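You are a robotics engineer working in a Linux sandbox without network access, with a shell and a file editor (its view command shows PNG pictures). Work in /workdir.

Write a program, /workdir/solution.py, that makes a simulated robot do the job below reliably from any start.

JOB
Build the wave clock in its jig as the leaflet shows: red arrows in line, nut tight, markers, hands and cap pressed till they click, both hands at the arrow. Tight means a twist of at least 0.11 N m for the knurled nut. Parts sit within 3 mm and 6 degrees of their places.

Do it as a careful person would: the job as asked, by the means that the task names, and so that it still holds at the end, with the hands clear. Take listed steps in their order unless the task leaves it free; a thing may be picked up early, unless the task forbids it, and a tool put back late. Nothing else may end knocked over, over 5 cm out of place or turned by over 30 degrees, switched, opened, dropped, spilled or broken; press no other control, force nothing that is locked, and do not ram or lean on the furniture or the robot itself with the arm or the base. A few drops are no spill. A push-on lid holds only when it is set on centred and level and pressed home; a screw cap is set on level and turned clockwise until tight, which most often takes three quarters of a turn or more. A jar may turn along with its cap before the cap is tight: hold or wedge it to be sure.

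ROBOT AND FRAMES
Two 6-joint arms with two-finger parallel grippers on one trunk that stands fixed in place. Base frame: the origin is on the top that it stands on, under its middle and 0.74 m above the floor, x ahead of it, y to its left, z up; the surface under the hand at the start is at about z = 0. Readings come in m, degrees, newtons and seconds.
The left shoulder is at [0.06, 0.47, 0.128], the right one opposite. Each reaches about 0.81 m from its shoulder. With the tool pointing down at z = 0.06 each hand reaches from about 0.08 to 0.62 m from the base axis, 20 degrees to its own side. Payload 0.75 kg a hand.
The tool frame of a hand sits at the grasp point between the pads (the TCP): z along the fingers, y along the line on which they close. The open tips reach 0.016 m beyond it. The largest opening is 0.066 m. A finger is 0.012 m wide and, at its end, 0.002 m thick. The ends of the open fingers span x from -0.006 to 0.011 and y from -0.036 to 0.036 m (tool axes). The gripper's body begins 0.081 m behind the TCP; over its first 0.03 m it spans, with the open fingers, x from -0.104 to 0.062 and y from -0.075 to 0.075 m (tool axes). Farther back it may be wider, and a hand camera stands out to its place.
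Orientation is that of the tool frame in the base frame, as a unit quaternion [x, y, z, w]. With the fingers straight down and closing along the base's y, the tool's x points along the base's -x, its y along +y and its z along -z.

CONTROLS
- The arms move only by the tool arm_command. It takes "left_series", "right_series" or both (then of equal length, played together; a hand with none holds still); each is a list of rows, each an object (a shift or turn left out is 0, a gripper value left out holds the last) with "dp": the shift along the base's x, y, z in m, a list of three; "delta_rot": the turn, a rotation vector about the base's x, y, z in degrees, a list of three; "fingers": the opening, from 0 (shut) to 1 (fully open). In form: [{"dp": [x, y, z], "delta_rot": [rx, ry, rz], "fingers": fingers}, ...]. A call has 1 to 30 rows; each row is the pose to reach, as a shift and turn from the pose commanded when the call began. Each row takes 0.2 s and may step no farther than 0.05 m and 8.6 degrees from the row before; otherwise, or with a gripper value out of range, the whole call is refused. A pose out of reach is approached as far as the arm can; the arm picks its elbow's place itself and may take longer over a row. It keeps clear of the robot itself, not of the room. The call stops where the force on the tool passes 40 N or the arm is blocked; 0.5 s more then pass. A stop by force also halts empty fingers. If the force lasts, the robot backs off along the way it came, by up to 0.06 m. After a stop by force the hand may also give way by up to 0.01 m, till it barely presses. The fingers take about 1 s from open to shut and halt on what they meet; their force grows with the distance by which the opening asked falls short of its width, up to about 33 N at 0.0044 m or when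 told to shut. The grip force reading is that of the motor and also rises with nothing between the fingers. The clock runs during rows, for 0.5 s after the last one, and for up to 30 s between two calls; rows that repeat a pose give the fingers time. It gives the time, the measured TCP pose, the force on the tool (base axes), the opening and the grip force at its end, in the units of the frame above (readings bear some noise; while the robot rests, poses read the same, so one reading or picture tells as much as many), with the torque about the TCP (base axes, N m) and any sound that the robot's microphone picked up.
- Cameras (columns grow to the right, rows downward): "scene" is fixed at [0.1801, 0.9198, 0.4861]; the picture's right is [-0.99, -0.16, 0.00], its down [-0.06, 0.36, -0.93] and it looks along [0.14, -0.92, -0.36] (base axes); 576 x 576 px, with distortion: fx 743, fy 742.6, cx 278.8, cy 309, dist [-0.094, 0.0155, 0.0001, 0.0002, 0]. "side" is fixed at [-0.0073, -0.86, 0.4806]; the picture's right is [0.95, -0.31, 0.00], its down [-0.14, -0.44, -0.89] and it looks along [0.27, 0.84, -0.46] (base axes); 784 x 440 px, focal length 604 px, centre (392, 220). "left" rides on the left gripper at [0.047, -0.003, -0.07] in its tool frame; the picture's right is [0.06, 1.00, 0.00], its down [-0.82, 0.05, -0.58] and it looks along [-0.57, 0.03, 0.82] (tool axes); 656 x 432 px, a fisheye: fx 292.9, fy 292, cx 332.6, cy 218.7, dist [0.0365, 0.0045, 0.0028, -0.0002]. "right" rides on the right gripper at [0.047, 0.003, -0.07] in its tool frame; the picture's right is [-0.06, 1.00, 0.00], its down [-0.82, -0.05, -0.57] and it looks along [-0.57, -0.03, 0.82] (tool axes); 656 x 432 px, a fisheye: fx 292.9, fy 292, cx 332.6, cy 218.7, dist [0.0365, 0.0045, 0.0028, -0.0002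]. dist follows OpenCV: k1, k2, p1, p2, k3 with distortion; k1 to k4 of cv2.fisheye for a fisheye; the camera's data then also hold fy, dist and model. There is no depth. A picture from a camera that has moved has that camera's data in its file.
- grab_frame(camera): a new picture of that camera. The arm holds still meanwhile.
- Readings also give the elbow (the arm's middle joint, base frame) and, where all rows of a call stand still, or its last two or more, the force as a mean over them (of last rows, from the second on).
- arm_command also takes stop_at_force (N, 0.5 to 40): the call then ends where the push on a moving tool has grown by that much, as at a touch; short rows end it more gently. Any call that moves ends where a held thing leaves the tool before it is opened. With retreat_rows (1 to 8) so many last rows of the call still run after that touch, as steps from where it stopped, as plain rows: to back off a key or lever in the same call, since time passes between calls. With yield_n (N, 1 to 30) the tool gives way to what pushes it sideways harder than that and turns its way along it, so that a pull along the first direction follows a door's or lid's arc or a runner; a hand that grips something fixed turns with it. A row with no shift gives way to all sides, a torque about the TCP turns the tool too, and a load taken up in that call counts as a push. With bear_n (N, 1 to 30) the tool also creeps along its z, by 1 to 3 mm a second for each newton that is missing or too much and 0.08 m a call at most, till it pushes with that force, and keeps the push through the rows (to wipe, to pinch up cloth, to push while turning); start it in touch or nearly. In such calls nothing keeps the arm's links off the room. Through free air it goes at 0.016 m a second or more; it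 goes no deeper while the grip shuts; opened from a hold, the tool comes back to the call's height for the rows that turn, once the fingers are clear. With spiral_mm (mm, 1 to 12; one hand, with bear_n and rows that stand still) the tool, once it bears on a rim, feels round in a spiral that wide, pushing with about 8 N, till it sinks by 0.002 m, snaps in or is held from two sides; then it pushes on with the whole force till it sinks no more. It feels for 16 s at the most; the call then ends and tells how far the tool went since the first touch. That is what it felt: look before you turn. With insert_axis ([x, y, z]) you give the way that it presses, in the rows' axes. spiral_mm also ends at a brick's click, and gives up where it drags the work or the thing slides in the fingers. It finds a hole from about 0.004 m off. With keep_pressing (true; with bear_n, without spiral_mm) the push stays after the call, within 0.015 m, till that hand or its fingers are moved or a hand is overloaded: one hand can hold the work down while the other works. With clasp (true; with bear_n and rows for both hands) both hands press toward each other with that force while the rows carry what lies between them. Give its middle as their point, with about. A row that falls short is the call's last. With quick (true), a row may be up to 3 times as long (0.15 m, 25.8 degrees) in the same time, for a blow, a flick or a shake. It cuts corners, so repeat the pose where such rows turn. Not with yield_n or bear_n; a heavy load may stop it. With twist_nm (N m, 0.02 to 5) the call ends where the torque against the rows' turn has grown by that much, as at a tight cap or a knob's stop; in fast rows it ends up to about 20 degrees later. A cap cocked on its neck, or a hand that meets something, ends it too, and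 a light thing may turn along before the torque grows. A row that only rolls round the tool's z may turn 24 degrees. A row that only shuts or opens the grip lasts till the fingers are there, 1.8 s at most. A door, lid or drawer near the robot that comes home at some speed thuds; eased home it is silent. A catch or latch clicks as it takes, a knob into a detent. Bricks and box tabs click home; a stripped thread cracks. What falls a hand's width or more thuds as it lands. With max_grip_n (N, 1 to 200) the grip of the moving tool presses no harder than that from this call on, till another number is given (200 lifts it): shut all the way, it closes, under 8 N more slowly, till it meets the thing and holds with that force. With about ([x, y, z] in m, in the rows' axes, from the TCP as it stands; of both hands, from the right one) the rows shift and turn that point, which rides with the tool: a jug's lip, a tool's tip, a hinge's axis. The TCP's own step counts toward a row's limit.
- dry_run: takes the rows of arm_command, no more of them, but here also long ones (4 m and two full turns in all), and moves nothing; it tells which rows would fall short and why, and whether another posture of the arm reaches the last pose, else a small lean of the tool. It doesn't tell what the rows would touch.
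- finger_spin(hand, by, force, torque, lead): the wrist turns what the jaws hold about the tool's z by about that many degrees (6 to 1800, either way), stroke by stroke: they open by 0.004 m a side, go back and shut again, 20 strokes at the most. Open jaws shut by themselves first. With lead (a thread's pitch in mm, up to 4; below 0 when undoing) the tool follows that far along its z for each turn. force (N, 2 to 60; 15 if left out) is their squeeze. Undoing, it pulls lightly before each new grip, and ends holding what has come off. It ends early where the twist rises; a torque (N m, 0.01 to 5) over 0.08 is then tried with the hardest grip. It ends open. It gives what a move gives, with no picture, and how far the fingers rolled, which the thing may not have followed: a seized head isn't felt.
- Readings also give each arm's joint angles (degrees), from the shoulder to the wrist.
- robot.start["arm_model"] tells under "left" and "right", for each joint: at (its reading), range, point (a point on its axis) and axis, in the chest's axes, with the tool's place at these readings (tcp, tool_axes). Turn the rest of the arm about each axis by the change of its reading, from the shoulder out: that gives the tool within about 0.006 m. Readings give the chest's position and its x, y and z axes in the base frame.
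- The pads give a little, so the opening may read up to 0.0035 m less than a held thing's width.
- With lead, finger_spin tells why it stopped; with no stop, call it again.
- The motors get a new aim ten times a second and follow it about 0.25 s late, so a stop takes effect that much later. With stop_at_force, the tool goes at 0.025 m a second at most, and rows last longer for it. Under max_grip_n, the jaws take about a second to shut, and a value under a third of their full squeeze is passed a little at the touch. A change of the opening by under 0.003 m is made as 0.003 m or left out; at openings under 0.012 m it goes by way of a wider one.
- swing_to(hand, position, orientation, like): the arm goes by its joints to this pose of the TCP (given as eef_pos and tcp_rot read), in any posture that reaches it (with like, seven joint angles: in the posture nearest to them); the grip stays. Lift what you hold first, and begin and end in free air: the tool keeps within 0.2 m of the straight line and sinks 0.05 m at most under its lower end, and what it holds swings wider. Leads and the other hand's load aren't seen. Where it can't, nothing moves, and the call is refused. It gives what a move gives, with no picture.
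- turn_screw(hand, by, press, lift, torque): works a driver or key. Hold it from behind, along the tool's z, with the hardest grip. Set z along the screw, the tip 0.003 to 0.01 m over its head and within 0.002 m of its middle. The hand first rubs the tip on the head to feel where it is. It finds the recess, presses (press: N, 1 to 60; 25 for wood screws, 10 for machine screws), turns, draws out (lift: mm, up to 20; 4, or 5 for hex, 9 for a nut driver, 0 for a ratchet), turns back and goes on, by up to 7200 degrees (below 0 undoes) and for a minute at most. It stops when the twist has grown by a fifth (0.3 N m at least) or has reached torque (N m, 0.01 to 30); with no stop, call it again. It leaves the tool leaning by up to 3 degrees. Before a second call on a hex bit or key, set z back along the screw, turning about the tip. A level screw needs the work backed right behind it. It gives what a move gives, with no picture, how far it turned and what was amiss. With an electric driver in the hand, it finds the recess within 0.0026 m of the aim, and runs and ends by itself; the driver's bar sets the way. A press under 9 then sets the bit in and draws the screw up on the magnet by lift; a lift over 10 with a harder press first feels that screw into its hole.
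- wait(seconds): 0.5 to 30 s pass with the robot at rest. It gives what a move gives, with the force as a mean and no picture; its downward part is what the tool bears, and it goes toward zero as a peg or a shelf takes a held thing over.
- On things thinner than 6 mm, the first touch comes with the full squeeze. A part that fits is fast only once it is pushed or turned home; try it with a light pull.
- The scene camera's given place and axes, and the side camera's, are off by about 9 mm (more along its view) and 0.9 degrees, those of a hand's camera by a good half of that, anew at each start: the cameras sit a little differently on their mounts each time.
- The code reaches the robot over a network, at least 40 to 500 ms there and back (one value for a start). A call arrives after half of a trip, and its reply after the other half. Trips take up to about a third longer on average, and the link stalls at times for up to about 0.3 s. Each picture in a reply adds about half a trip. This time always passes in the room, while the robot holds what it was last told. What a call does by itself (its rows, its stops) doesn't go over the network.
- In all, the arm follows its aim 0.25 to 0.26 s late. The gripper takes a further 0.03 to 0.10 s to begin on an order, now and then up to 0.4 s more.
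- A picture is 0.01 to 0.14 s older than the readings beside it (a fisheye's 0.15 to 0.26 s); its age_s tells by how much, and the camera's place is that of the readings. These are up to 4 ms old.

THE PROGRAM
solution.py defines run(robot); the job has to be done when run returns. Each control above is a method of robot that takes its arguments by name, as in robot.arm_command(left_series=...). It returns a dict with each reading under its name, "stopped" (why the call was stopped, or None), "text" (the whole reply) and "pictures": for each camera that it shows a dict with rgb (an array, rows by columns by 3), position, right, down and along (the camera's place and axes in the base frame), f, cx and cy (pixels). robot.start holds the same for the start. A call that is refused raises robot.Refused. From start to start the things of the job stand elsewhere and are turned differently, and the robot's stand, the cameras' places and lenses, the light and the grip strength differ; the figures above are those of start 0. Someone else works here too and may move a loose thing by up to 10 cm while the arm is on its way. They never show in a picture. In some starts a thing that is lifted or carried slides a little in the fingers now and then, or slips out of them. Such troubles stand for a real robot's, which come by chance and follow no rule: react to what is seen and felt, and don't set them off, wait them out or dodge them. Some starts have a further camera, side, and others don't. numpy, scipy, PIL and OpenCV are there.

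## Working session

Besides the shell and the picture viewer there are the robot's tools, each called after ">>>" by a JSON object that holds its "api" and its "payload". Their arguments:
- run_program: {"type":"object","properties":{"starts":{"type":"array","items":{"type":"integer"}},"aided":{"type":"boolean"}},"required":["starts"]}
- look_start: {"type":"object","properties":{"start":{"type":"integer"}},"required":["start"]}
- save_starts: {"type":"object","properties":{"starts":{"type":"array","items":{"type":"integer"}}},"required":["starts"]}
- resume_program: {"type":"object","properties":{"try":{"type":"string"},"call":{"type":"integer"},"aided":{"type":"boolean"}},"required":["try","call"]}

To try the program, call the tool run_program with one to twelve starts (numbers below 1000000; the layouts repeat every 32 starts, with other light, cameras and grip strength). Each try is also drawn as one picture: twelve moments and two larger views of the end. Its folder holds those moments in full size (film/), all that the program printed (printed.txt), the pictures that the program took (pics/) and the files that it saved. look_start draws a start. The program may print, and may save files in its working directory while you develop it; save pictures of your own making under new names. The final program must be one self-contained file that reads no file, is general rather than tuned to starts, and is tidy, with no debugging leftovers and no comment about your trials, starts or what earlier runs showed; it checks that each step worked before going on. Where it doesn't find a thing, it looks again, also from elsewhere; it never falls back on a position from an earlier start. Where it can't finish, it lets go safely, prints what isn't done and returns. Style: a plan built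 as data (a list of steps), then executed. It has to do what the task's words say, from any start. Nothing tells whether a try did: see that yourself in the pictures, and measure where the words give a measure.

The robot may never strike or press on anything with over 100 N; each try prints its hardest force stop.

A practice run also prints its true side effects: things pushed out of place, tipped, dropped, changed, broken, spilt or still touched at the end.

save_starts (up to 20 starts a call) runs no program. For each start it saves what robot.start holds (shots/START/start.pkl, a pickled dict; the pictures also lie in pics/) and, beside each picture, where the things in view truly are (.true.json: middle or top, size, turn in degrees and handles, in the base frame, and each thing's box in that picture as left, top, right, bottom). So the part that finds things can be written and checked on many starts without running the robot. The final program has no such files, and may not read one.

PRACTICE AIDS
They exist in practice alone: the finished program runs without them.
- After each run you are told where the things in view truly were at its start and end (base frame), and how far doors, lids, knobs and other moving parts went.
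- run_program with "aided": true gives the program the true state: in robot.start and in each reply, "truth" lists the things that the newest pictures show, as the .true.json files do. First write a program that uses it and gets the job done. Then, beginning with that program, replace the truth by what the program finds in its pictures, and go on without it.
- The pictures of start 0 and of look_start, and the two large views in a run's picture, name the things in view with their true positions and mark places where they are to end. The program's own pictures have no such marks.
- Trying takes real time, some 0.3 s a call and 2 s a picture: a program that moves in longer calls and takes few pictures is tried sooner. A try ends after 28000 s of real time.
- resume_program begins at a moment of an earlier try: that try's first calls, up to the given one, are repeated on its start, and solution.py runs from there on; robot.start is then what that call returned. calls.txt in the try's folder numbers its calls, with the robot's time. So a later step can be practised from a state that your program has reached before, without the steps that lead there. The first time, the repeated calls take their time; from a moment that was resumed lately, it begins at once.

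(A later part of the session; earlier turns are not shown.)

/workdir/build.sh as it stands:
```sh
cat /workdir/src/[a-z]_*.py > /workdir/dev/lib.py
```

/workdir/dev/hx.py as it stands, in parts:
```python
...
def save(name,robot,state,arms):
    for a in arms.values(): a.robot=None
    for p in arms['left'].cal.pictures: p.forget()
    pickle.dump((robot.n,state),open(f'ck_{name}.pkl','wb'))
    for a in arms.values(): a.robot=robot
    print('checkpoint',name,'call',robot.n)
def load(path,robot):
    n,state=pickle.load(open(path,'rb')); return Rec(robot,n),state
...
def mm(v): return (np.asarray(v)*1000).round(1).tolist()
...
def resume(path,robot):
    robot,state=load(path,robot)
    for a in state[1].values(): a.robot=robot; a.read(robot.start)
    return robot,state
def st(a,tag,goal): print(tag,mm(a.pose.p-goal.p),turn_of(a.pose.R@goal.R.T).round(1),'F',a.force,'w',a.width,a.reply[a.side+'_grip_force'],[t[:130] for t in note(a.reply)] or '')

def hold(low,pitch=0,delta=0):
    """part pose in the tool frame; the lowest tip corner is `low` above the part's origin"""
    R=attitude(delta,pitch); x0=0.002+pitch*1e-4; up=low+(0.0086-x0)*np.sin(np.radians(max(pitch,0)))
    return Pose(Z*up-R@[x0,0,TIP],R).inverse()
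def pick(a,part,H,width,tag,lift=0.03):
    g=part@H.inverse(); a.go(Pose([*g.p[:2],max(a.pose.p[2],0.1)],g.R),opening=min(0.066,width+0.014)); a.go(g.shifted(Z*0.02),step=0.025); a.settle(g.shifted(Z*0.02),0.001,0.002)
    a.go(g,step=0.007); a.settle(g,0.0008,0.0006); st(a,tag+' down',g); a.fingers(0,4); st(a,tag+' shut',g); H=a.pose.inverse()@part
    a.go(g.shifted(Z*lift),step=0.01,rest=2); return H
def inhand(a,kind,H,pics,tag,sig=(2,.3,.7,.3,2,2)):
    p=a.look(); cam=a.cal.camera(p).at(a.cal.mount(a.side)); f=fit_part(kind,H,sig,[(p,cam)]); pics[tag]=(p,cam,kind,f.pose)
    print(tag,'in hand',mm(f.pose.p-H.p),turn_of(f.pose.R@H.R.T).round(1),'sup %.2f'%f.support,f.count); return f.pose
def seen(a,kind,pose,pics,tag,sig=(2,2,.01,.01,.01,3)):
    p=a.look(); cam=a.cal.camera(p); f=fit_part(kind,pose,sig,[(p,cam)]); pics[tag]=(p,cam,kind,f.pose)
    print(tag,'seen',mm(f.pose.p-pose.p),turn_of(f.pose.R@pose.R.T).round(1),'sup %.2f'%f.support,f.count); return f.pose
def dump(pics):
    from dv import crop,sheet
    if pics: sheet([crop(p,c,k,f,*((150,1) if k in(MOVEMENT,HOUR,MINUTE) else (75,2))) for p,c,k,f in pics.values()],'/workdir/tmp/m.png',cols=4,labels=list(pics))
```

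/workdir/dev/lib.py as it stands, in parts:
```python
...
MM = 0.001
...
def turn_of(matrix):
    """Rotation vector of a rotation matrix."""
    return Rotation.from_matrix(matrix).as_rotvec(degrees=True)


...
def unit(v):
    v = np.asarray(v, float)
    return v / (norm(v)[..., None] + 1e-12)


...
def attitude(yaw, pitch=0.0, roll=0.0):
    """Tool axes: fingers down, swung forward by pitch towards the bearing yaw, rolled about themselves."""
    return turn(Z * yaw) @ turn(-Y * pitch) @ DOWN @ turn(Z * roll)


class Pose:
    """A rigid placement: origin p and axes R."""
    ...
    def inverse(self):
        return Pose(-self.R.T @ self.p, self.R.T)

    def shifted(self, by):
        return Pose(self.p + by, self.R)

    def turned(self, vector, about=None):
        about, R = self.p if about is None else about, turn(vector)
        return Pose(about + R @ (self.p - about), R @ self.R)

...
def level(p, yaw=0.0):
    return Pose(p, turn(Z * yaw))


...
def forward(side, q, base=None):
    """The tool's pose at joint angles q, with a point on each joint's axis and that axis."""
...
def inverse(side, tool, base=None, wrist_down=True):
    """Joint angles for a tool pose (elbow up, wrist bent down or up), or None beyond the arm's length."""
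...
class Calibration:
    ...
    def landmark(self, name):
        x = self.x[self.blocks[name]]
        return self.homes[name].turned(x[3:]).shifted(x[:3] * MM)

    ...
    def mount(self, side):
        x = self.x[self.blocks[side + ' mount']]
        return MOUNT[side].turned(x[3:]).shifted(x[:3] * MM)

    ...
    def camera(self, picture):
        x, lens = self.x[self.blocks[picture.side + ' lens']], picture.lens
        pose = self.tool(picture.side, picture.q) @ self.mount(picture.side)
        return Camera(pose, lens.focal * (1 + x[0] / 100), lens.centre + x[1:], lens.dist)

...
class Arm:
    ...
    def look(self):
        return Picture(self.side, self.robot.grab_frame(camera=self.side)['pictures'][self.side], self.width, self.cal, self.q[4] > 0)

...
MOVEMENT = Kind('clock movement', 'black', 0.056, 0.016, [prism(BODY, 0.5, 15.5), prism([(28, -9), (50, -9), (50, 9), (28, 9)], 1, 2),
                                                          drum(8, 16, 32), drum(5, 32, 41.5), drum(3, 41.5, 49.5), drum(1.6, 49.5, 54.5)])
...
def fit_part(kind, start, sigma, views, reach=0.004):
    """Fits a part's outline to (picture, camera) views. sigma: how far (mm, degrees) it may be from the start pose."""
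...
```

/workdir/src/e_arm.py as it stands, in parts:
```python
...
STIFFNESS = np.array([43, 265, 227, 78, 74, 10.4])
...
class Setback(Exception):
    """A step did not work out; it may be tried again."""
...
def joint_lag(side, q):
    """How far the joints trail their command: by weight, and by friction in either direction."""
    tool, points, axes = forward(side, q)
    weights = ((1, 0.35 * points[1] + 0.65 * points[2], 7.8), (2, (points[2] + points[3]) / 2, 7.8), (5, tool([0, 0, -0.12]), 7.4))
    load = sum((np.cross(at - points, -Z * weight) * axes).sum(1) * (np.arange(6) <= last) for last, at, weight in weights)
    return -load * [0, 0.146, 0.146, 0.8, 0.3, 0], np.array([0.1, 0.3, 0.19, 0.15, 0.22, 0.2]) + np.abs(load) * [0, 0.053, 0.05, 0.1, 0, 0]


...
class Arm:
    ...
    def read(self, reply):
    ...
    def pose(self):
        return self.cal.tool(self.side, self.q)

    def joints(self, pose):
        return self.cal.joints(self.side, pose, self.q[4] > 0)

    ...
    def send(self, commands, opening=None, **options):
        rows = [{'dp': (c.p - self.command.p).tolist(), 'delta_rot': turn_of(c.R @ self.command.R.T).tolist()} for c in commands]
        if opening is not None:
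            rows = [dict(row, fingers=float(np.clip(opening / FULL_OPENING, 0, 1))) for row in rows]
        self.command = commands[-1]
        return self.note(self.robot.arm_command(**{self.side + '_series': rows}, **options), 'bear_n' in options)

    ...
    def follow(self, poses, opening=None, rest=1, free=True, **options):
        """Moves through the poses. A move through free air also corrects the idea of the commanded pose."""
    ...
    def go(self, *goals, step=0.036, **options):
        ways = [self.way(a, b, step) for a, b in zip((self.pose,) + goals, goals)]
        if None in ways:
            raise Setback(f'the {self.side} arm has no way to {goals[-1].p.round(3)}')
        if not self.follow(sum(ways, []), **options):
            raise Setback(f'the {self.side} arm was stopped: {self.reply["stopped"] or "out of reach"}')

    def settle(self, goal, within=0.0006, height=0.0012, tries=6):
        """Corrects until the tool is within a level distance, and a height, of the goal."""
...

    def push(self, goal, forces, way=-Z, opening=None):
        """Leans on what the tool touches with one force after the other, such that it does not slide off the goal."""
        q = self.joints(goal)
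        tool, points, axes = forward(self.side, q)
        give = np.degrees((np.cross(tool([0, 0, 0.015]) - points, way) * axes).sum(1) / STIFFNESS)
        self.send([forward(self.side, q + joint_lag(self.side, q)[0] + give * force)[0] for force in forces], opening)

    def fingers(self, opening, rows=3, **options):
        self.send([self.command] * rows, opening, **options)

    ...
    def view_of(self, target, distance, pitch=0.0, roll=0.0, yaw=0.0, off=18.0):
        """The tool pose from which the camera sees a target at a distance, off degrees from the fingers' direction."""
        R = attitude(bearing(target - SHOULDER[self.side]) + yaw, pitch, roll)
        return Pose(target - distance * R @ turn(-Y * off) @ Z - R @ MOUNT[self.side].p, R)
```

```bash
cd /workdir; cat dev/hx.py; cat solution.py; cat dev/dv.py
```

```text
# practice harness
import sys,time,pickle,os
from lib import *
import lib
class Rec:
    def __init__(s,r,n=0): s.r=r; s.start=r.start; s.n=n; s.Refused=r.Refused; s.f=open('replies.txt','w')
    def __getattr__(s,name):
        def f(**k):
            o=getattr(s.r,name)(**k); s.n+=1
            if name!='grab_frame':
                opts={a:b for a,b in k.items() if 'series' not in a}; s.f.write(f'#{s.n} {name} {opts} {[len(b) for a,b in k.items() if "series" in a]}\n{o["text"]}\n'); s.f.flush()
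            return o
        return f
def save(name,robot,state,arms):
    for a in arms.values(): a.robot=None
    for p in arms['left'].cal.pictures: p.forget()
    pickle.dump((robot.n,state),open(f'ck_{name}.pkl','wb'))
    for a in arms.values(): a.robot=robot
    print('checkpoint',name,'call',robot.n)
def load(path,robot):
    n,state=pickle.load(open(path,'rb')); return Rec(robot,n),state
TOUR=[(0.2,-22,0,0),(0.2,10,70,-20),(0.2,5,-70,20),(0.18,25,0,35),(0.2,-10,100,40),(0.17,20,-20,-40)]
def calibrate(A,cal):
    L,R=A['left'],A['right']
    for a in A.values():
        a.go(Pose([0.33,SHOULDER[a.side][1]*0.9,0.24],attitude(0,-15,0)),opening=0.066,rest=2)
        for w in (0.066,0.018):
            a.fingers(w,5); cal.absorb(a.look(),['fingers'])
        a.fingers(0.066,2)
    def first(p,kind,region):
        pose,sc=spot_landmark(cal,[p],kind,region); n='disc' if kind=='dial' else kind
        cal.add_landmark(n,pose,[30,30,.01,.01,.01,8]); cal.absorb(p,[n])
        if kind=='dial':
            pose=cal.landmark('disc'); cal.add_landmark('dial',level(pose.p,spot_arrow(cal,[p],pose,0.07)),[30,30,.01,.01,.01,8]); p.sightings=[]; cal.absorb(p,['dial'],5)
    def tour(a,T,names,views):
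        for v in views:
            g=a.view_of(T,*v)
            if g.p[2]<0.11: g=g.shifted(Z*(0.11-g.p[2]))
            if g.p[0]>0.45 or g([-0.1,0,-0.08])[0]>0.56 or norm(g.p[:2])<0.22 or a.way(a.pose,g) is None: continue
            a.go(g,rest=2); p=a.look(); cal.absorb(p,names); p.forget()
    L.go(L.view_of(np.array([0.27,0.31,0.04]),0.33,-5),rest=2); first(L.look(),'dial',(0.05,0.5,0.15,0.5))
    tour(L,cal.landmark('dial').p,['dial'],TOUR)
    L.go(L.view_of(np.array([0.29,0.05,0.02]),0.35,-5),rest=2); first(L.look(),'jig',(0.1,0.5,-0.1,0.2))
    tour(L,cal.landmark('jig').p+Z*0.02,['jig','dial'],TOUR)
    L.go(Pose([0.27,0.33,0.2],attitude(-30)))
    R.go(R.view_of(np.array([0.3,-0.19,0.01]),0.37,-10),rest=2); p=R.look(); first(p,'rack',(0.1,0.45,-0.4,-0.05)); first(p,'tray',(cal.landmark('rack').p[0]+0.06,0.6,-0.4,-0.05))
    tour(R,(cal.landmark('rack').p+cal.landmark('tray').p)/2,['rack','tray'],TOUR)
    tour(R,cal.landmark('rack').p,['rack','tray','jig'],TOUR[:3])
    tour(R,cal.landmark('jig').p+Z*0.02,['rack','tray','jig'],TOUR)
    for p in cal.pictures:
        if not any(s.landmark=='fingers' for s in p.sightings): cal.absorb(p,['rack','tray','jig','dial']); p.forget()
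    cal.solve(cal.pictures)
def to_mine(cal,T):
    tr={t['name']:np.array(t['centre']) for t in T}; tray=cal.landmark('tray')
    a=np.array([tr[k][:2] for k in('poured clock dial','rubber washer','brass washer','knurled nut')]); b=np.array([cal.landmark('dial').p[:2]]+[tray([x,-.025,0])[:2] for x in(-.09,-.03,.03)])
    A,B=a-a.mean(0),b-b.mean(0); yaw=np.degrees(np.arctan2((A[:,0]*B[:,1]-A[:,1]*B[:,0]).sum(),(A*B).sum())); P=level([0,0,0],yaw); P.p[:2]=b.mean(0)-P(np.r_[a.mean(0),0])[:2]; return P
def mm(v): return (np.asarray(v)*1000).round(1).tolist()
def note(o):
    skip=('left_','right_','chest','clock','left joints','right joints','truth')
    return [l for l in o['text'].split('\n') if l and not l.startswith(skip)]

TIP=0.0156
def resume(path,robot):
    robot,state=load(path,robot)
    for a in state[1].values(): a.robot=robot; a.read(robot.start)
    return robot,state
def st(a,tag,goal): print(tag,mm(a.pose.p-goal.p),turn_of(a.pose.R@goal.R.T).round(1),'F',a.force,'w',a.width,a.reply[a.side+'_grip_force'],[t[:130] for t in note(a.reply)] or '')

def hold(low,pitch=0,delta=0):
    """part pose in the tool frame; the lowest tip corner is `low` above the part's origin"""
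    R=attitude(delta,pitch); x0=0.002+pitch*1e-4; up=low+(0.0086-x0)*np.sin(np.radians(max(pitch,0)))
    return Pose(Z*up-R@[x0,0,TIP],R).inverse()
def pick(a,part,H,width,tag,lift=0.03):
    g=part@H.inverse(); a.go(Pose([*g.p[:2],max(a.pose.p[2],0.1)],g.R),opening=min(0.066,width+0.014)); a.go(g.shifted(Z*0.02),step=0.025); a.settle(g.shifted(Z*0.02),0.001,0.002)
    a.go(g,step=0.007); a.settle(g,0.0008,0.0006); st(a,tag+' down',g); a.fingers(0,4); st(a,tag+' shut',g); H=a.pose.inverse()@part
    a.go(g.shifted(Z*lift),step=0.01,rest=2); return H
def inhand(a,kind,H,pics,tag,sig=(2,.3,.7,.3,2,2)):
    p=a.look(); cam=a.cal.camera(p).at(a.cal.mount(a.side)); f=fit_part(kind,H,sig,[(p,cam)]); pics[tag]=(p,cam,kind,f.pose)
    print(tag,'in hand',mm(f.pose.p-H.p),turn_of(f.pose.R@H.R.T).round(1),'sup %.2f'%f.support,f.count); return f.pose
def seen(a,kind,pose,pics,tag,sig=(2,2,.01,.01,.01,3)):
    p=a.look(); cam=a.cal.camera(p); f=fit_part(kind,pose,sig,[(p,cam)]); pics[tag]=(p,cam,kind,f.pose)
    print(tag,'seen',mm(f.pose.p-pose.p),turn_of(f.pose.R@pose.R.T).round(1),'sup %.2f'%f.support,f.count); return f.pose
def dump(pics):
    from dv import crop,sheet
    if pics: sheet([crop(p,c,k,f,*((150,1) if k in(MOVEMENT,HOUR,MINUTE) else (75,2))) for p,c,k,f in pics.values()],'/workdir/tmp/m.png',cols=4,labels=list(pics))
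import sys; sys.path.insert(0,'/workdir/dev')
from hx import *
def run(robot):
    robot,(cal,A,F,T)=resume('/workdir/runs/009_start7/ck_cal.pkl',robot); L,R=A['left'],A['right']; pics={}
    try:
        jig=cal.landmark('jig'); tray=cal.landmark('tray')
        M=F@level(np.array(T[0]['centre'])*[1,1,0],T[0]['yaw']+90)@level([-.011,0,0])
        R.go(Pose([0.28,-0.15,0.17],attitude(50))); R.go(R.view_of(M.p,0.2),rest=2,opening=0.066); M=seen(R,MOVEMENT,M,pics,'mov')
        # tab at 125 deg; place with tool yaw 90 -> pick with tool yaw 215
        H=hold(0.0075,12,90); print('q',R.joints(M@H.inverse()),R.joints(jig@level([0,0,.03])@H.inverse()))
        H=hold(0.0075,14,0) if not R.reaches(M@H.inverse()) else H
        H=pick(R,M,H,0.056,'mov',0.08); H=inhand(R,MOVEMENT,H,pics,'mov held')
        g=jig@level([0,0,.03])@H.inverse(); R.go(g.shifted(Z*0.05)); R.go(g.shifted(Z*0.009),step=0.02); R.settle(g.shifted(Z*0.009),0.0004); st(R,'over',g); inhand(R,MOVEMENT,H,pics,'mov over')
        R.go(g,step=0.003,free=False); st(R,'in',g); R.push(g,[3,6,6,6]); st(R,'push',g); R.push(g,[0,0]); R.fingers(0.066,3); R.go(g.shifted(Z*0.06),step=0.02,rest=2)
        M=seen(R,MOVEMENT,jig@level([0,0,.03]),pics,'mov set')
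        W=tray@level([-.09,-.025,.016]); W=level(W.p,tray.yaw+90); H=hold(-0.002,12)
        H=pick(R,W,H,0.024,'rubber',0.07); H=inhand(R,RUBBER,H,pics,'rubber held',(2,.3,.7,.3,2,.01))
        g=level(M([0,0,.016]),60)@H.inverse(); R.go(g.shifted(Z*0.05)); R.go(g.shifted(Z*0.044)); R.settle(g.shifted(Z*0.044),0.0005); inhand(R,RUBBER,H,pics,'rubber over',(2,.3,.7,.3,2,.01))
        for h in (0.02,0.003): R.go(g.shifted(Z*h),step=0.005,free=False); st(R,'thread',g)
        R.fingers(0.034,3); R.go(g.shifted(Z*0.06),step=0.02,rest=2); seen(R,RUBBER,level(M([0,0,.016])),pics,'rubber set',(2,2,2,.01,.01,.01))
        save('rubber',robot,(cal,A,F,T,M),A)
    finally: dump(pics)
from lib import *
import lib, pickle, json, time
from base import sheet, start
np.set_printoptions(precision=3,suppress=True,linewidth=190)
def truth(st): return json.load(open(f'/workdir/shots/{st}/pics/000_scene.true.json'))['things']
def draw(cal,p,names=(),s=1):
    im=cv2.resize(p.rgb,None,fx=s,fy=s,interpolation=cv2.INTER_CUBIC)
    im[cv2.resize(p.layer('clear'),None,fx=s,fy=s)<0.5,2]+=60
    for n in names:
        for u in cal.camera(p).project(cal.place(p,n)(shown_outline(cal,p,n).points)): cv2.circle(im,tuple(((u+.5)*s-.5).round().astype(int).tolist()),0,(0,0,255))
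    for g in p.sightings:
        if len(g.points):
          for u,r in zip(g.pixels,cal.linearise(p,g)[0]): cv2.circle(im,tuple(((u+.5)*s-.5).round().astype(int).tolist()),1,(0,255,255) if abs(r)<.8 else (255,0,0))
    return im
def report(cal):
    for n,b in cal.blocks.items():
        if n in cal.homes: l=cal.landmark(n); print(n,(l.p*1000).round(1),round(l.yaw,2),end=' ')
        else: print(n,cal.x[b].round(2),end=' ')
        print('+-',np.sqrt(np.diag(cal.covariance))[b].round(2))
    R={}
    for p in cal.pictures:
        for g in p.sightings:
            if len(g.points): R.setdefault((g.landmark,g.sort),[]).append(cal.linearise(p,g)[0])
    for k,v in sorted(R.items()): v=np.concatenate(v); print('  ',k,len(v),'med %.2f mad %.2f'%(np.median(v),np.median(abs(v-np.median(v)))),end=';')
    print()
def crop(p,cam,kind,pose,r=40,s=4,gam=0.7):
    c=cam.project(pose([[0,0,kind.height/2]]))[0].round().astype(int); im=cv2.getRectSubPix(p.rgb,(2*r+1,2*r+1),(float(c[0]),float(c[1])))
    im=cv2.resize(((im/255.)**gam*255).astype(np.uint8),None,fx=s,fy=s,interpolation=cv2.INTER_CUBIC)
    for u in silhouette(kind.solids,pose,cam)[1]: cv2.circle(im,tuple(((u-c+r+.5)*s-.5).round().astype(int).tolist()),1 if s>2 else 0,(255,0,255),-1)
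    return im
```

View /workdir/start0/pics/000_scene.png

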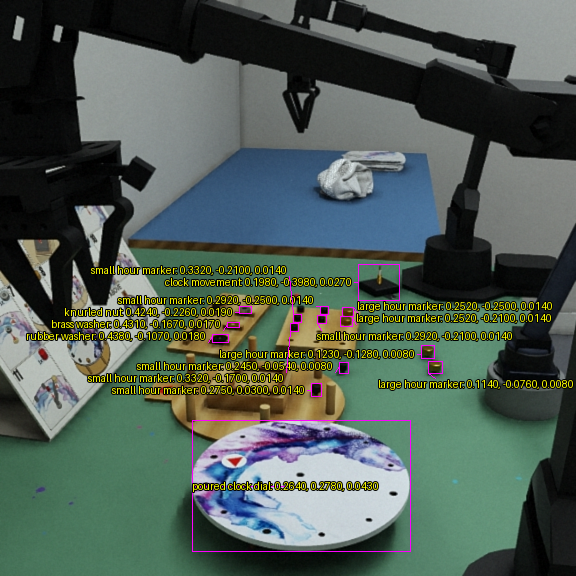

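View /workdir/start0/pics/000_side.png

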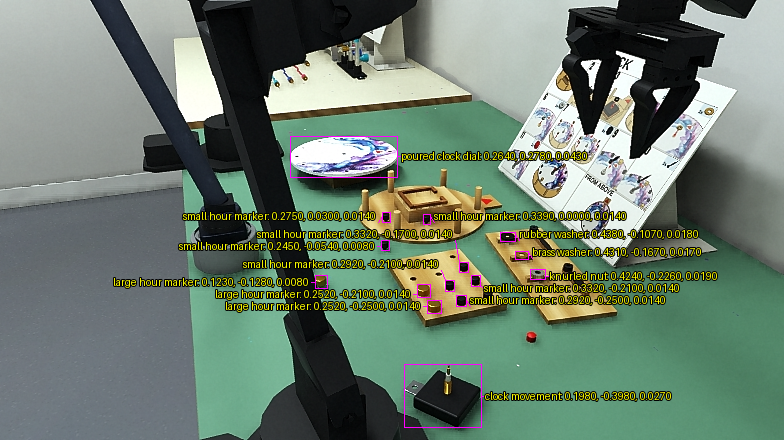

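```bash
cd /workdir; ls runs runs/012*; cat runs/012*/printed.txt; python3 -c "
import json
for t in json.load(open('shots/7/pics/000_scene.true.json'))['things']: print(t)
"
```

```text
runs:
003_start0
004_start0
005_start1
005_start2
005_start3
005_start4
006_start31
006_start7
006_start9
007_start0
007_start7
007_start9
008_start12
008_start7
009_start7
010_start7
011_start7
012_start7

runs/012_start7:
calls.txt
ck_rubber.pkl
film
film.png
pics
printed.txt
replies.txt
solution.py
mov seen [-0.3, -0.1, -0.0] [-0.  -0.   0.5] sup 0.73 140
q [ 13.33945387   5.2736428  126.67940859  -3.94133453  61.98872515
 159.80743264] [ 58.22775577  47.66222912  48.77777707   6.47791802  75.0691651
 -25.98530181]
mov down [-0.7, -0.1, 0.2] [ 0.2 -0.1  0.2] F [-0.8 -1.   1. ] w 0.0656 0.1 
mov shut [-0.7, -0.2, 0.2] [ 0.2 -0.1  0.2] F [2.3 0.4 0.6] w 0.055 30.0 
mov held in hand [0.4, -0.3, 0.6] [0.2 2.1 0.8] sup 0.74 169
over [-0.2, -0.4, 8.0] [-0.2 -0.   0.2] F [ 4.9  8.5 -0.7] w 0.055 29.9 
mov over in hand [0.4, -0.2, -0.2] [ 0.1 -0.8 -0.2] sup 0.47 107
in [0.4, 2.0, 5.5] [ 0.7 -0.2  0.1] F [6.1 7.9 8.6] w 0.055 30.1 
push [0.5, 1.0, 5.8] [ 0.7 -0.2 -0.2] F [-2.6 -4.2  5.4] w 0.055 29.9 
mov set seen [-1.0, 2.1, 0.0] [-0.   0.   0.6] sup 0.27 53
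rubber down [0.2, -0.3, 0.3] [-0.  -0.1  0. ] F [-0.9  1.5 -0.8] w 0.0378 0.1 
rubber shut [0.1, -0.4, 0.3] [-0.  -0.1 -0. ] F [-1.4 -2.7 -0.1] w 0.0163 29.9 
rubber held in hand [-0.8, -0.1, 0.1] [-0.   0.3  0. ] sup 0.58 31
rubber over in hand [0.2, -0.3, -0.3] [ 0. -1. -0.] sup 0.62 42
thread [0.7, 0.5, 23.2] [ 0.5 -0.4  0.2] F [ 5.9 10.   6.9] w 0.023 29.7 
thread [1.8, 3.7, 22.7] [ 1.9 -1.1 -0.2] F [-2.9 -6.6  9.4] w 0.023 30.3 
rubber set seen [0.5, 0.7, 0.5] [ 0. -0. -0.] sup 0.05 4
checkpoint rubber call 116
{'name': 'clock movement', 'centre': [0.312, -0.411, 0.027], 'size': [0.056, 0.078, 0.054], 'yaw': 35.0, 'tilt': 0, 'foot_top_z': [0.0, 0.055], 'box': [373, 297, 386, 321]}
{'name': 'poured clock dial', 'centre': [0.262, 0.298, 0.043], 'size': [0.22, 0.22, 0.006], 'yaw': -95.0, 'tilt': 0, 'foot_top_z': [0.04, 0.046], 'box': [131, 350, 241, 392]}
{'name': 'rubber washer', 'centre': [0.407, -0.141, 0.018], 'size': [0.024, 0.024, 0.003], 'yaw': -88.0, 'tilt': 0, 'foot_top_z': [0.016, 0.019], 'box': [288, 322, 297, 325]}
{'name': 'brass washer', 'centre': [0.408, -0.201, 0.017], 'size': [0.02, 0.02, 0.002], 'yaw': -88.0, 'tilt': 0, 'foot_top_z': [0.016, 0.018]}
{'name': 'knurled nut', 'centre': [0.41, -0.261, 0.019], 'size': [0.019, 0.019, 0.006], 'yaw': -88.0, 'tilt': 0, 'foot_top_z': [0.016, 0.022], 'box': [319, 312, 326, 316]}
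{'name': 'large hour marker', 'centre': [0.095, -0.017, 0.008], 'size': [0.018, 0.018, 0.015], 'yaw': -29.0, 'tilt': 0, 'foot_top_z': [0.0, 0.015], 'box': [347, 364, 355, 372]}
{'name': 'large hour marker', 'centre': [0.252, -0.17, 0.014], 'size': [0.018, 0.018, 0.015], 'yaw': -90.0, 'tilt': 0, 'foot_top_z': [0.007, 0.022], 'box': [340, 331, 347, 337]}
{'name': 'large hour marker', 'centre': [0.21, -0.12, 0.008], 'size': [0.018, 0.018, 0.015], 'yaw': -91.0, 'tilt': 0, 'foot_top_z': [0.0, 0.015], 'box': [339, 341, 346, 349]}
{'name': 'large hour marker', 'centre': [0.136, -0.248, 0.008], 'size': [0.018, 0.018, 0.015], 'yaw': -51.0, 'tilt': 0, 'foot_top_z': [0.0, 0.015], 'box': [397, 337, 404, 344]}
{'name': 'small hour marker', 'centre': [0.292, -0.13, 0.014], 'size': [0.013, 0.013, 0.015], 'yaw': -90.0, 'tilt': 0, 'foot_top_z': [0.007, 0.022], 'box': [319, 332, 324, 336]}
{'name': 'small hour marker', 'centre': [0.292, -0.17, 0.014], 'size': [0.013, 0.013, 0.015], 'yaw': -90.0, 'tilt': 0, 'foot_top_z': [0.007, 0.022]}
{'name': 'small hour marker', 'centre': [0.292, -0.21, 0.014], 'size': [0.013, 0.013, 0.015], 'yaw': -90.0, 'tilt': 0, 'foot_top_z': [0.007, 0.022], 'box': [339, 324, 345, 330]}
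{'name': 'small hour marker', 'centre': [0.277, -0.317, 0.008], 'size': [0.013, 0.013, 0.015], 'yaw': -36.0, 'tilt': 0, 'foot_top_z': [0.0, 0.015]}
{'name': 'small hour marker', 'centre': [0.394, -0.067, 0.008], 'size': [0.013, 0.013, 0.015], 'yaw': 31.0, 'tilt': 0, 'foot_top_z': [0.0, 0.015]}
{'name': 'small hour marker', 'centre': [0.332, -0.17, 0.014], 'size': [0.013, 0.013, 0.015], 'yaw': -90.0, 'tilt': 0, 'foot_top_z': [0.007, 0.022], 'box': [318, 324, 323, 330]}
{'name': 'small hour marker', 'centre': [0.332, -0.21, 0.014], 'size': [0.013, 0.013, 0.015], 'yaw': -90.0, 'tilt': 0, 'foot_top_z': [0.007, 0.022]}
```

```bash
cd /workdir; python3 - <<'E'
import re
s=open('src/e_arm.py').read()
old=s[s.index("    def push(self"):s.index("    def fingers(self")]
new='''    def yielding(self, pose, force, at):
        """The pose to aim at so that the tool, kept at this pose by what it touches at the point at, exerts the force."""
        q = self.joints(pose)
        if q is None:
            raise Setback(f'the {self.side} arm cannot reach {pose.p.round(3)}')
        tool, points, axes = forward(self.side, q)
        return self.cal.tool(self.side, q + np.degrees((np.cross(tool(at) - points, force) * axes).sum(1) / STIFFNESS))

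    def push(self, goal, forces, way=-Z, opening=None, at=(0, 0, 0.015)):
        """Leans on what the tool touches with one force after the other, such that it does not slide off the goal."""
        aims = [self.joints(self.yielding(goal, way * force, at)) for force in forces]
        return self.send([forward(self.side, q + joint_lag(self.side, q)[0])[0] for q in aims], opening)

'''
open('src/e_arm.py','w').write(s.replace(old,new))
E
sh build.sh
cat > solution.py <<'E'
import sys; sys.path.insert(0,'/workdir/dev')
from hx import *
def seat_movement(a,seat,H,side,tag):
    Hi=H.inverse(); corner=np.array([-.028,.028*side,0]); inward=-unit(corner); c=seat(corner); way=seat.R@inward
    axis=np.cross(way,Z); T=5.5
    tilted=seat.turned(axis*T,c)
    p1=tilted.shifted(way*0.003+Z*0.0025)
    a.go(p1.shifted(Z*0.008)@Hi,step=0.02); a.settle(p1.shifted(Z*0.008)@Hi,0.0007)
    a.go(p1@Hi,step=0.003,free=False); st(a,tag+' corner',p1@Hi)
    at=H(corner); P=[]
    for k in (.3,.6,1,1): P.append(a.yielding(tilted.shifted(way*0.003*(1-k)+Z*0.0025)@Hi,-way*1.5*k-Z*0.5*k,at))
    a.follow(P,free=False); st(a,tag+' slid',tilted.shifted(Z*0.0025)@Hi); P=[]
    for k in (.2,.4,.6,.8,1,1): P.append(a.yielding(seat.turned(axis*T*(1-k),c).shifted(Z*0.0025*(1-k))@Hi,-way*1.5-Z*(0.5+3*k),H.p))
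    a.follow(P,free=False); st(a,tag+' flat',seat@Hi)
def run(robot):
    robot,(cal,A,F,T)=resume('/workdir/runs/009_start7/ck_cal.pkl',robot); L,R=A['left'],A['right']; pics={}
    try:
        jig=cal.landmark('jig'); tray=cal.landmark('tray')
        M=F@level(np.array(T[0]['centre'])*[1,1,0],T[0]['yaw']+90)@level([-.011,0,0])
        R.go(Pose([0.28,-0.15,0.17],attitude(50))); R.go(R.view_of(M.p,0.2),rest=2,opening=0.066); M=seen(R,MOVEMENT,M,pics,'mov')
        H=hold(0.0075,12,90)
        H=pick(R,M,H,0.056,'mov',0.08); H=inhand(R,MOVEMENT,H,pics,'mov held',(2,.3,.3,.2,.3,.5))
        seat=jig@level([0,0,.03]); g=seat@H.inverse(); R.go(g.shifted(Z*0.05))
        for err,yaw,side in (([0,0,0],0,1),([1.2,0,0],0,1),([0,-1.2,0],1.5,1),([-1,1,0],-1.5,-1),([0,0,0],0,-1)):
            s2=seat.shifted(np.array(err)*MM).turned(Z*yaw); seat_movement(R,s2,H,side,f'{err}{yaw}'); print('   true miss',mm((R.pose@H).p-seat.p),turn_of((R.pose@H).R@seat.R.T).round(1))
            if err!=[0,0,0] or side==1:
                R.go(R.pose.shifted(Z*0.015),step=0.005,free=False); inhand(R,MOVEMENT,H,pics,f'after{err}',(2,.3,2,.2,2,.5))
        R.go(R.pose,free=False); R.fingers(0.066,3); R.go(g.shifted(Z*0.06),step=0.02,rest=2)
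        M=seen(R,MOVEMENT,seat,pics,'mov set',(2,2,2,1,1,3))
        save('mov',robot,(cal,A,F,T,M),A)
    finally: dump(pics)
E
```

```text
(no output)
```

>>> {"api": "resume_program", "payload": {"try": "009_start7", "call": 66}}

```text
start 7: the program ran to its end; ended at 278 s after 66 calls; force stops 0; side effects: none; picture: runs/013_start7/film.png
truly, at the start (base frame, m): clock movement middle [0.312, -0.411, 0.027], turned 35.0 degrees; poured clock dial middle [0.262, 0.298, 0.043], turned -95.0 degrees; rubber washer middle [0.407, -0.141, 0.018], turned -88.0 degrees; brass washer middle [0.408, -0.201, 0.017], turned -88.0 degrees; knurled nut middle [0.41, -0.261, 0.019], turned -88.0 degrees; large hour marker middle [0.095, -0.017, 0.008], turned -29.0 degrees; large hour marker middle [0.252, -0.17, 0.014], turned -90.0 degrees; large hour marker middle [0.21, -0.12, 0.008], turned -91.0 degrees; large hour marker middle [0.136, -0.248, 0.008], turned -51.0 degrees; small hour marker middle [0.292, -0.13, 0.014], turned -90.0 degrees; small hour marker middle [0.292, -0.17, 0.014], turned -90.0 degrees; small hour marker middle [0.292, -0.21, 0.014], turned -90.0 degrees; small hour marker middle [0.277, -0.317, 0.008], turned -36.0 degrees; small hour marker middle [0.394, -0.067, 0.008], turned 31.0 degrees; small hour marker middle [0.332, -0.17, 0.014], turned -90.0 degrees; small hour marker middle [0.332, -0.21, 0.014], turned -90.0 degrees
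truly, at the end (base frame, m): clock movement middle [0.359, 0.052, 0.063], turned -97.0 degrees; poured clock dial middle [0.262, 0.298, 0.043], turned -95.0 degrees; rubber washer middle [0.407, -0.141, 0.018], turned -88.0 degrees; brass washer middle [0.408, -0.201, 0.017], turned -88.0 degrees; knurled nut middle [0.41, -0.261, 0.019], turned -88.0 degrees; large hour marker middle [0.095, -0.017, 0.008], turned -29.0 degrees; large hour marker middle [0.252, -0.17, 0.014], turned -90.0 degrees; large hour marker middle [0.21, -0.12, 0.008], turned -91.0 degrees; large hour marker middle [0.136, -0.248, 0.008], turned -51.0 degrees; small hour marker middle [0.292, -0.13, 0.014], turned -90.0 degrees; small hour marker middle [0.292, -0.21, 0.014], turned -90.0 degrees; small hour marker middle [0.277, -0.317, 0.008], turned -36.0 degrees; small hour marker middle [0.394, -0.067, 0.008], turned 31.0 degrees; small hour marker middle [0.332, -0.17, 0.014], turned -90.0 degrees; small hour marker middle [0.332, -0.21, 0.014], turned -90.0 degrees; small hour marker middle [0.349, -0.315, 0.008], turned -32.0 degrees
mov seen [-0.3, -0.1, -0.0] [-0.  -0.   0.5] sup 0.73 140
mov down [-0.3, -0.2, -0.0] [0.  0.1 0.1] F [4.7 1.7 0.4] w 0.0656 0.1 
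mov shut [-0.4, -0.3, -0.0] [0.  0.  0.1] F [1.9 0.8 1.7] w 0.055 30.0 
mov held in hand [0.1, -0.0, 0.9] [0.3 0.6 0.5] sup 0.57 129
[0, 0, 0]0 corner [1.0, 1.5, 5.8] [ 0.6 -0.2  0.1] F [5.4 8.4 4.9] w 0.055 30.1 
[0, 0, 0]0 slid [2.8, 0.1, 6.1] [ 0.6 -0.2 -0. ] F [ 2.1 -0.8  2.4] w 0.055 29.6 
[0, 0, 0]0 flat [1.9, 2.0, 11.4] [ 1.1 -1.4  0.9] F [ 8.1  7.2 11.5] w 0.055 29.8 
   true miss [2.5, 2.5, 11.4] [ 1.1 -1.4  0.9]
after[0, 0, 0] in hand [0.5, -0.2, 5.6] [ 0.3  1.3 -0.1] sup 0.61 136
[1.2, 0, 0]0 corner [1.0, 0.9, 5.6] [ 0.4 -0.2 -0. ] F [ -6.3 -11.3   0.6] w 0.055 29.7 
[1.2, 0, 0]0 slid [1.3, 1.8, 5.6] [ 0.6 -0.2  0.1] F [-3.4 -9.1  1.6] w 0.055 29.8 
[1.2, 0, 0]0 flat [0.9, 4.0, 10.5] [ 1.3 -1.   0.8] F [-1.1 -5.2  4.5] w 0.055 30.3 
   true miss [2.5, 4.6, 10.5] [ 1.3 -1.   0.8]
after[1.2, 0, 0] in hand [0.1, -0.1, 4.7] [ 0.1  0.2 -0.1] sup 0.61 135
[0, -1.2, 0]1.5 corner [0.3, -0.2, 5.6] [ 0.6 -0.4  0. ] F [ -7.  -12.4  -1.7] w 0.055 30.0 
[0, -1.2, 0]1.5 slid [2.7, -1.0, 4.5] [ 0.2 -0.3  0.3] F [ 2.5 -1.6  4.9] w 0.055 29.7 
[0, -1.2, 0]1.5 flat [2.7, -0.8, 10.3] [ 0.7 -1.   0.7] F [ 0.  -4.3  8.5] w 0.055 29.4 
   true miss [3.1, -1.7, 10.3] [ 0.7 -1.   2.2]
after[0, -1.2, 0] in hand [0.9, -0.1, 4.4] [ 0.2  2.9 -0. ] sup 0.56 127
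[-1, 1, 0]-1.5 corner [-0.4, 1.2, 5.2] [ 0.6 -0.  -0.1] F [4.5 7.3 6.5] w 0.055 29.8 
[-1, 1, 0]-1.5 slid [-2.4, 0.9, 5.4] [ 0.6 -0.3 -0.1] F [4.6 4.7 3.3] w 0.055 29.6 
[-1, 1, 0]-1.5 flat [-4.4, 1.2, 9.4] [ 0.5 -0.3  0.4] F [-3.6 -7.6  7.9] w 0.055 29.4 
   true miss [-5.2, 2.5, 9.4] [ 0.5 -0.3 -1.1]
after[-1, 1, 0] in hand [0.8, -0.1, 3.5] [ 0.   2.2 -0. ] sup 0.54 122
[0, 0, 0]0 corner [0.1, 2.1, 5.5] [ 0.7 -0.3 -0.2] F [-3.2 -3.3  2.4] w 0.055 29.7 
[0, 0, 0]0 slid [0.1, 2.5, 4.9] [ 0.7 -0.4  0.2] F [3.3 5.3 4.2] w 0.055 30.4 
[0, 0, 0]0 flat [-1.6, 2.9, 8.9] [ 0.8 -0.7  0.4] F [-4.9 -6.8  6. ] w 0.055 29.9 
   true miss [-1.3, 3.3, 8.9] [ 0.8 -0.7  0.4]
mov set seen [-2.1, -2.0, 4.6] [-0.2 -1.2  1.7] sup 0.34 68
checkpoint mov call 132
```

View /workdir/tmp/m.png

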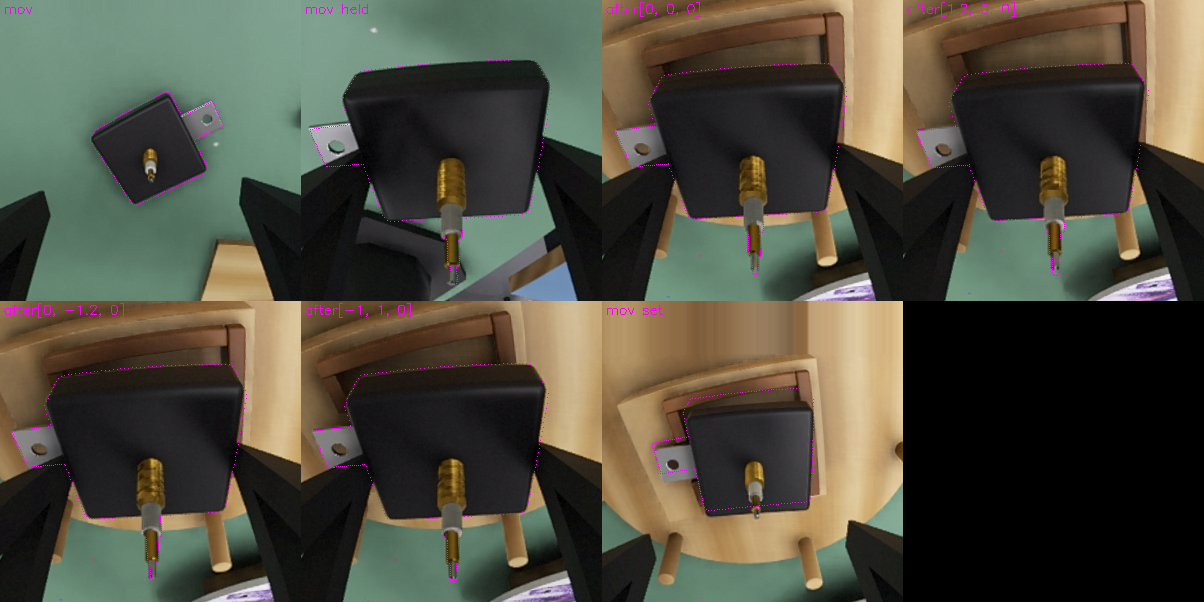

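```bash
cd /workdir; grep -v '^left\|^chest\|^right_joint\|^right_elbow\|^right_tcp\|^right_ft' runs/013_start7/replies.txt | sed -n 1,200p | tr '\n' ' ' | sed 's/#/\n#/g' | cut -c1-260 | sed -n 5,18p; ls runs/013_start7/pics
```

```text
#71 arm_command {} [8] clock: 160.3 right_eef_pos: [0.3199, -0.4207, 0.0472] right_contact_force: [-3.3, -1.1, 0.1] right_grip_width: 0.0656 right_grip_force: 0.0 right joints allow a turn about the tool's z of: [10.0, -330.0] 
#72 arm_command {} [4] clock: 161.9 right_eef_pos: [0.3194, -0.4209, 0.0473] right_contact_force: [3.0, 0.4, -0.9] right_grip_width: 0.0656 right_grip_force: 0.0 right joints allow a turn about the tool's z of: [10.0, -330.0] 
#73 arm_command {} [4] clock: 163.5 right_eef_pos: [0.3186, -0.4213, 0.0471] right_contact_force: [3.3, 1.8, 0.6] right_grip_width: 0.0656 right_grip_force: 0.1 right joints allow a turn about the tool's z of: [10.0, -330.0] 
#74 arm_command {} [8] clock: 165.9 right_eef_pos: [0.3179, -0.4214, 0.0269] right_contact_force: [4.7, 1.7, 0.4] right_grip_width: 0.0656 right_grip_force: 0.1 right joints allow a turn about the tool's z of: [10.0, -330.0] 
#75 arm_command {} [4] clock: 167.9 right_eef_pos: [0.3178, -0.4215, 0.0269] right_contact_force: [1.9, 0.8, 1.7] right_mean force: [2.14, 0.92, 0.77] right_grip_width: 0.055 right_grip_force: 30.0 right joints allow a turn about the tool's z of: [10.0, -330.0
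#76 arm_command {} [15] clock: 171.8 right_eef_pos: [0.318, -0.4213, 0.1063] right_contact_force: [-0.4, 0.0, -3.4] right_grip_width: 0.055 right_grip_force: 30.0 right joints allow a turn about the tool's z of: [10.0, -330.0] 
#78 arm_command {} [30] clock: 179.1 right_eef_pos: [0.3529, 0.0389, 0.1073] right_contact_force: [-7.9, -12.7, -2.9] right_grip_width: 0.055 right_grip_force: 29.9 right joints allow a turn about the tool's z of: [200.0, -150.0] 
#79 arm_command {} [4] clock: 180.8 right_eef_pos: [0.3516, 0.0433, 0.1071] right_contact_force: [-3.1, -5.2, -0.6] right_grip_width: 0.055 right_grip_force: 29.6 right joints allow a turn about the tool's z of: [200.0, -140.0] 
#80 arm_command {} [7] clock: 182.9 right_eef_pos: [0.3539, 0.0417, 0.0714] right_contact_force: [3.1, 5.3, 1.6] right_grip_width: 0.055 right_grip_force: 29.6 right joints allow a turn about the tool's z of: [200.0, -150.0] 
#81 arm_command {} [4] clock: 184.5 right_eef_pos: [0.3538, 0.0416, 0.0713] right_contact_force: [1.9, 2.0, -0.4] right_grip_width: 0.055 right_grip_force: 30.5 right joints allow a turn about the tool's z of: [200.0, -150.0] 
#82 arm_command {} [4] clock: 186.1 right_eef_pos: [0.3537, 0.0416, 0.0712] right_contact_force: [1.7, 3.5, 1.2] right_grip_width: 0.055 right_grip_force: 29.6 right joints allow a turn about the tool's z of: [200.0, -150.0] 
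#83 arm_command {} [4] clock: 187.9 right_eef_pos: [0.352, 0.0432, 0.0722] right_contact_force: [-4.9, -7.6, -2.5] right_grip_width: 0.055 right_grip_force: 30.0 right joints allow a turn about the tool's z of: [200.0, -150.0] 
#84 arm_command {} [4] clock: 189.5 right_eef_pos: [0.3521, 0.0431, 0.07] right_contact_force: [6.9, 10.4, 2.8] right_grip_width: 0.055 right_grip_force: 29.7 right joints allow a turn about the tool's z of: [200.0, -150.0] 
#85 arm_command {} [4] clock: 191.1 right_eef_pos: [0.3511, 0.042, 0.0699] right_contact_force: [-1.4, -2.0, 0.0] right_grip_width: 0.055 right_grip_force: 29.5 right joints allow a turn about the tool's z of: [200.0, -150.0] 
089_right.json
089_right.png
092_right.json
092_right.png
102_right.json
102_right.png
119_right.json
119_right.png
129_right.json
129_right.png
139_right.json
139_right.png
150_right.json
150_right.png
165_right.json
165_right.png
```

```bash
cd /workdir; cat >> dev/hx.py <<'E'
def inhand2(a,kind,H,pics,tag,sig=(3,.3,4,.3,3,.5)):
    p=a.look(); cam=a.cal.camera(p).at(a.cal.mount(a.side))
    f=max((fit_part(kind,H.shifted(Z*dz),sig,[(p,cam)]) for dz in (0,.005)),key=lambda f:f.count); f=fit_part(kind,f.pose,sig,[(p,cam)],0.002); pics[tag]=(p,cam,kind,f.pose)
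    print(tag,'in hand',mm(f.pose.p-H.p),turn_of(f.pose.R@H.R.T).round(1),'sup %.2f'%f.support,f.count,f.sigma.round(2)); return f.pose
E
python3 - <<'E'
s=open('/workdir/solution.py').read()
s=s.replace("H=inhand(R,MOVEMENT,H,pics,'mov held',(2,.3,.3,.2,.3,.5))","inhand2(R,MOVEMENT,H,pics,'mov held')")
s=s.replace("R.go(g.shifted(Z*0.05))\n","R.go(g.shifted(Z*0.03),rest=2); H=inhand2(R,MOVEMENT,H,pics,'mov over')\n")
s=s.replace("free=False); inhand(R,MOVEMENT,H,pics,f'after{err}',(2,.3,2,.2,2,.5))","free=False,rest=2); H=inhand2(R,MOVEMENT,H,pics,f'after{err}')")
open('/workdir/solution.py','w').write(s)
E
```

```text
(no output)
```

>>> {"api": "resume_program", "payload": {"try": "009_start7", "call": 66}}

```text
start 7: the program ran to its end; ended at 284 s after 70 calls; force stops 0; side effects: none; picture: runs/014_start7/film.png
truly, at the start (base frame, m): clock movement middle [0.312, -0.411, 0.027], turned 35.0 degrees; poured clock dial middle [0.262, 0.298, 0.043], turned -95.0 degrees; rubber washer middle [0.407, -0.141, 0.018], turned -88.0 degrees; brass washer middle [0.408, -0.201, 0.017], turned -88.0 degrees; knurled nut middle [0.41, -0.261, 0.019], turned -88.0 degrees; large hour marker middle [0.095, -0.017, 0.008], turned -29.0 degrees; large hour marker middle [0.252, -0.17, 0.014], turned -90.0 degrees; large hour marker middle [0.21, -0.12, 0.008], turned -91.0 degrees; large hour marker middle [0.136, -0.248, 0.008], turned -51.0 degrees; small hour marker middle [0.292, -0.13, 0.014], turned -90.0 degrees; small hour marker middle [0.292, -0.17, 0.014], turned -90.0 degrees; small hour marker middle [0.292, -0.21, 0.014], turned -90.0 degrees; small hour marker middle [0.277, -0.317, 0.008], turned -36.0 degrees;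 small hour marker middle [0.394, -0.067, 0.008], turned 31.0 degrees; small hour marker middle [0.332, -0.17, 0.014], turned -90.0 degrees; small hour marker middle [0.332, -0.21, 0.014], turned -90.0 degrees
truly, at the end (base frame, m): clock movement middle [0.362, 0.047, 0.063], turned -98.0 degrees; poured clock dial middle [0.262, 0.298, 0.043], turned -95.0 degrees; rubber washer middle [0.407, -0.141, 0.018], turned -88.0 degrees; brass washer middle [0.408, -0.201, 0.017], turned -88.0 degrees; knurled nut middle [0.41, -0.261, 0.019], turned -88.0 degrees; large hour marker middle [0.095, -0.017, 0.008], turned -29.0 degrees; large hour marker middle [0.252, -0.17, 0.014], turned -90.0 degrees; large hour marker middle [0.21, -0.12, 0.008], turned -91.0 degrees; large hour marker middle [0.136, -0.248, 0.008], turned -51.0 degrees; small hour marker middle [0.292, -0.13, 0.014], turned -90.0 degrees; small hour marker middle [0.292, -0.21, 0.014], turned -90.0 degrees; small hour marker middle [0.277, -0.317, 0.008], turned -36.0 degrees; small hour marker middle [0.394, -0.067, 0.008], turned 31.0 degrees; small hour marker middle [0.332, -0.17, 0.014], turned -90.0 degrees; small hour marker middle [0.332, -0.21, 0.014], turned -90.0 degrees; small hour marker middle [0.349, -0.315, 0.008], turned -32.0 degrees
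mov seen [-0.3, -0.1, -0.0] [-0.  -0.   0.4] sup 0.73 140
mov down [-0.1, -0.2, 0.3] [ 0.1  0.1 -0. ] F [ 2.5 -0.3  1.2] w 0.0656 0.1 
mov shut [-0.3, -0.2, 0.2] [ 0.1  0.1 -0.1] F [3.9 0.3 1.3] w 0.055 30.0 
mov held in hand [0.3, -0.1, 0.9] [0.2 1.8 0.6] sup 0.68 156 [0.08 0.07 0.13 0.1  0.23 0.14]
mov over in hand [-0.1, -0.1, 1.7] [-0.4  1.   0.2] sup 0.62 139 [0.09 0.07 0.14 0.11 0.23 0.15]
[0, 0, 0]0 corner [0.5, 1.6, 1.2] [ 0.3 -0.  -0.2] F [0.8 1.8 0.4] w 0.055 29.9 
[0, 0, 0]0 slid [-10.3, 6.1, 1.5] [0.3 0.1 0.9] F [3.7 5.7 1.5] w 0.055 30.4 
[0, 0, 0]0 flat [-10.5, 6.9, 5.6] [ 0.8 -0.3  1. ] F [-0.3  0.4  4.2] w 0.055 29.8 
   true miss [-10.4, 7.3, 5.6] [ 0.8 -0.3  1. ]
after[0, 0, 0] in hand [0.7, 0.0, -0.9] [-0.2  0.5  0.3] sup 0.52 119 [0.14 0.08 0.17 0.12 0.26 0.15]
[1.2, 0, 0]0 corner [-0.1, 0.6, 2.7] [ 0.1 -0.  -0.1] F [ -6.7 -11.3  -2.2] w 0.055 29.9 
[1.2, 0, 0]0 slid [-9.4, 7.7, 2.4] [ 0.6 -0.   1. ] F [4.7 7.7 5.6] w 0.055 30.0 
[1.2, 0, 0]0 flat [-9.9, 7.2, 6.0] [ 0.6 -0.2  0.8] F [-4.6 -7.1  2.3] w 0.055 29.8 
   true miss [-8.6, 7.5, 6.0] [ 0.6 -0.2  0.8]
after[1.2, 0, 0] in hand [0.6, -0.2, -0.5] [ 0.2  0.6 -0.2] sup 0.58 134 [0.14 0.06 0.15 0.1  0.23 0.16]
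[0, -1.2, 0]1.5 corner [0.3, 0.2, 0.8] [ 0.1 -0.2 -0.1] F [1.8 2.8 1.4] w 0.055 29.5 
[0, -1.2, 0]1.5 slid [0.8, -1.2, 1.1] [-0.2 -0.1  0.3] F [7.5 5.5 6.9] w 0.055 30.6 
[0, -1.2, 0]1.5 flat [-6.6, 4.0, 6.8] [ 0.5 -0.6  0.7] F [-2.3 -3.3 -0.6] w 0.055 29.8 
   true miss [-6.3, 3.0, 6.8] [ 0.5 -0.6  2.2]
after[0, -1.2, 0] in hand [0.1, -0.0, -0.1] [ 0.   0.2 -0. ] sup 0.57 131 [0.13 0.06 0.14 0.1  0.24 0.16]
[-1, 1, 0]-1.5 corner [0.6, 1.2, 4.0] [ 0.2 -0.3 -0.1] F [2.3 4.7 2.5] w 0.055 30.5 
[-1, 1, 0]-1.5 slid [-1.1, 1.8, 3.9] [ 0.2 -0.2  0. ] F [6.  8.1 5.4] w 0.055 30.2 
[-1, 1, 0]-1.5 flat [-3.1, 2.1, 6.1] [ 0.5 -0.3  0.4] F [ -6.2 -10.3   4.1] w 0.055 29.9 
   true miss [-4.0, 3.3, 6.1] [ 0.5 -0.3 -1.1]
after[-1, 1, 0] in hand [-0.2, -0.0, 0.1] [-0.1  1.9  0.5] sup 0.53 124 [0.12 0.07 0.16 0.12 0.25 0.15]
[0, 0, 0]0 corner [1.6, 0.8, 0.8] [ 0.3  0.  -0.2] F [2.9 3.7 0.7] w 0.055 30.8 
[0, 0, 0]0 slid [3.5, -0.3, 1.8] [ 0.  -0.6  0.2] F [7.8 9.2 2.1] w 0.055 29.9 
[0, 0, 0]0 flat [2.8, -1.4, 5.8] [ 0.1 -0.1 -0.5] F [-4.  -9.6  1.4] w 0.055 29.4 
   true miss [2.9, -1.4, 5.8] [ 0.1 -0.1 -0.5]
mov set seen [1.9, -1.5, 4.7] [ 0.2 -1.1 -0.2] sup 0.53 105
checkpoint mov call 136
```

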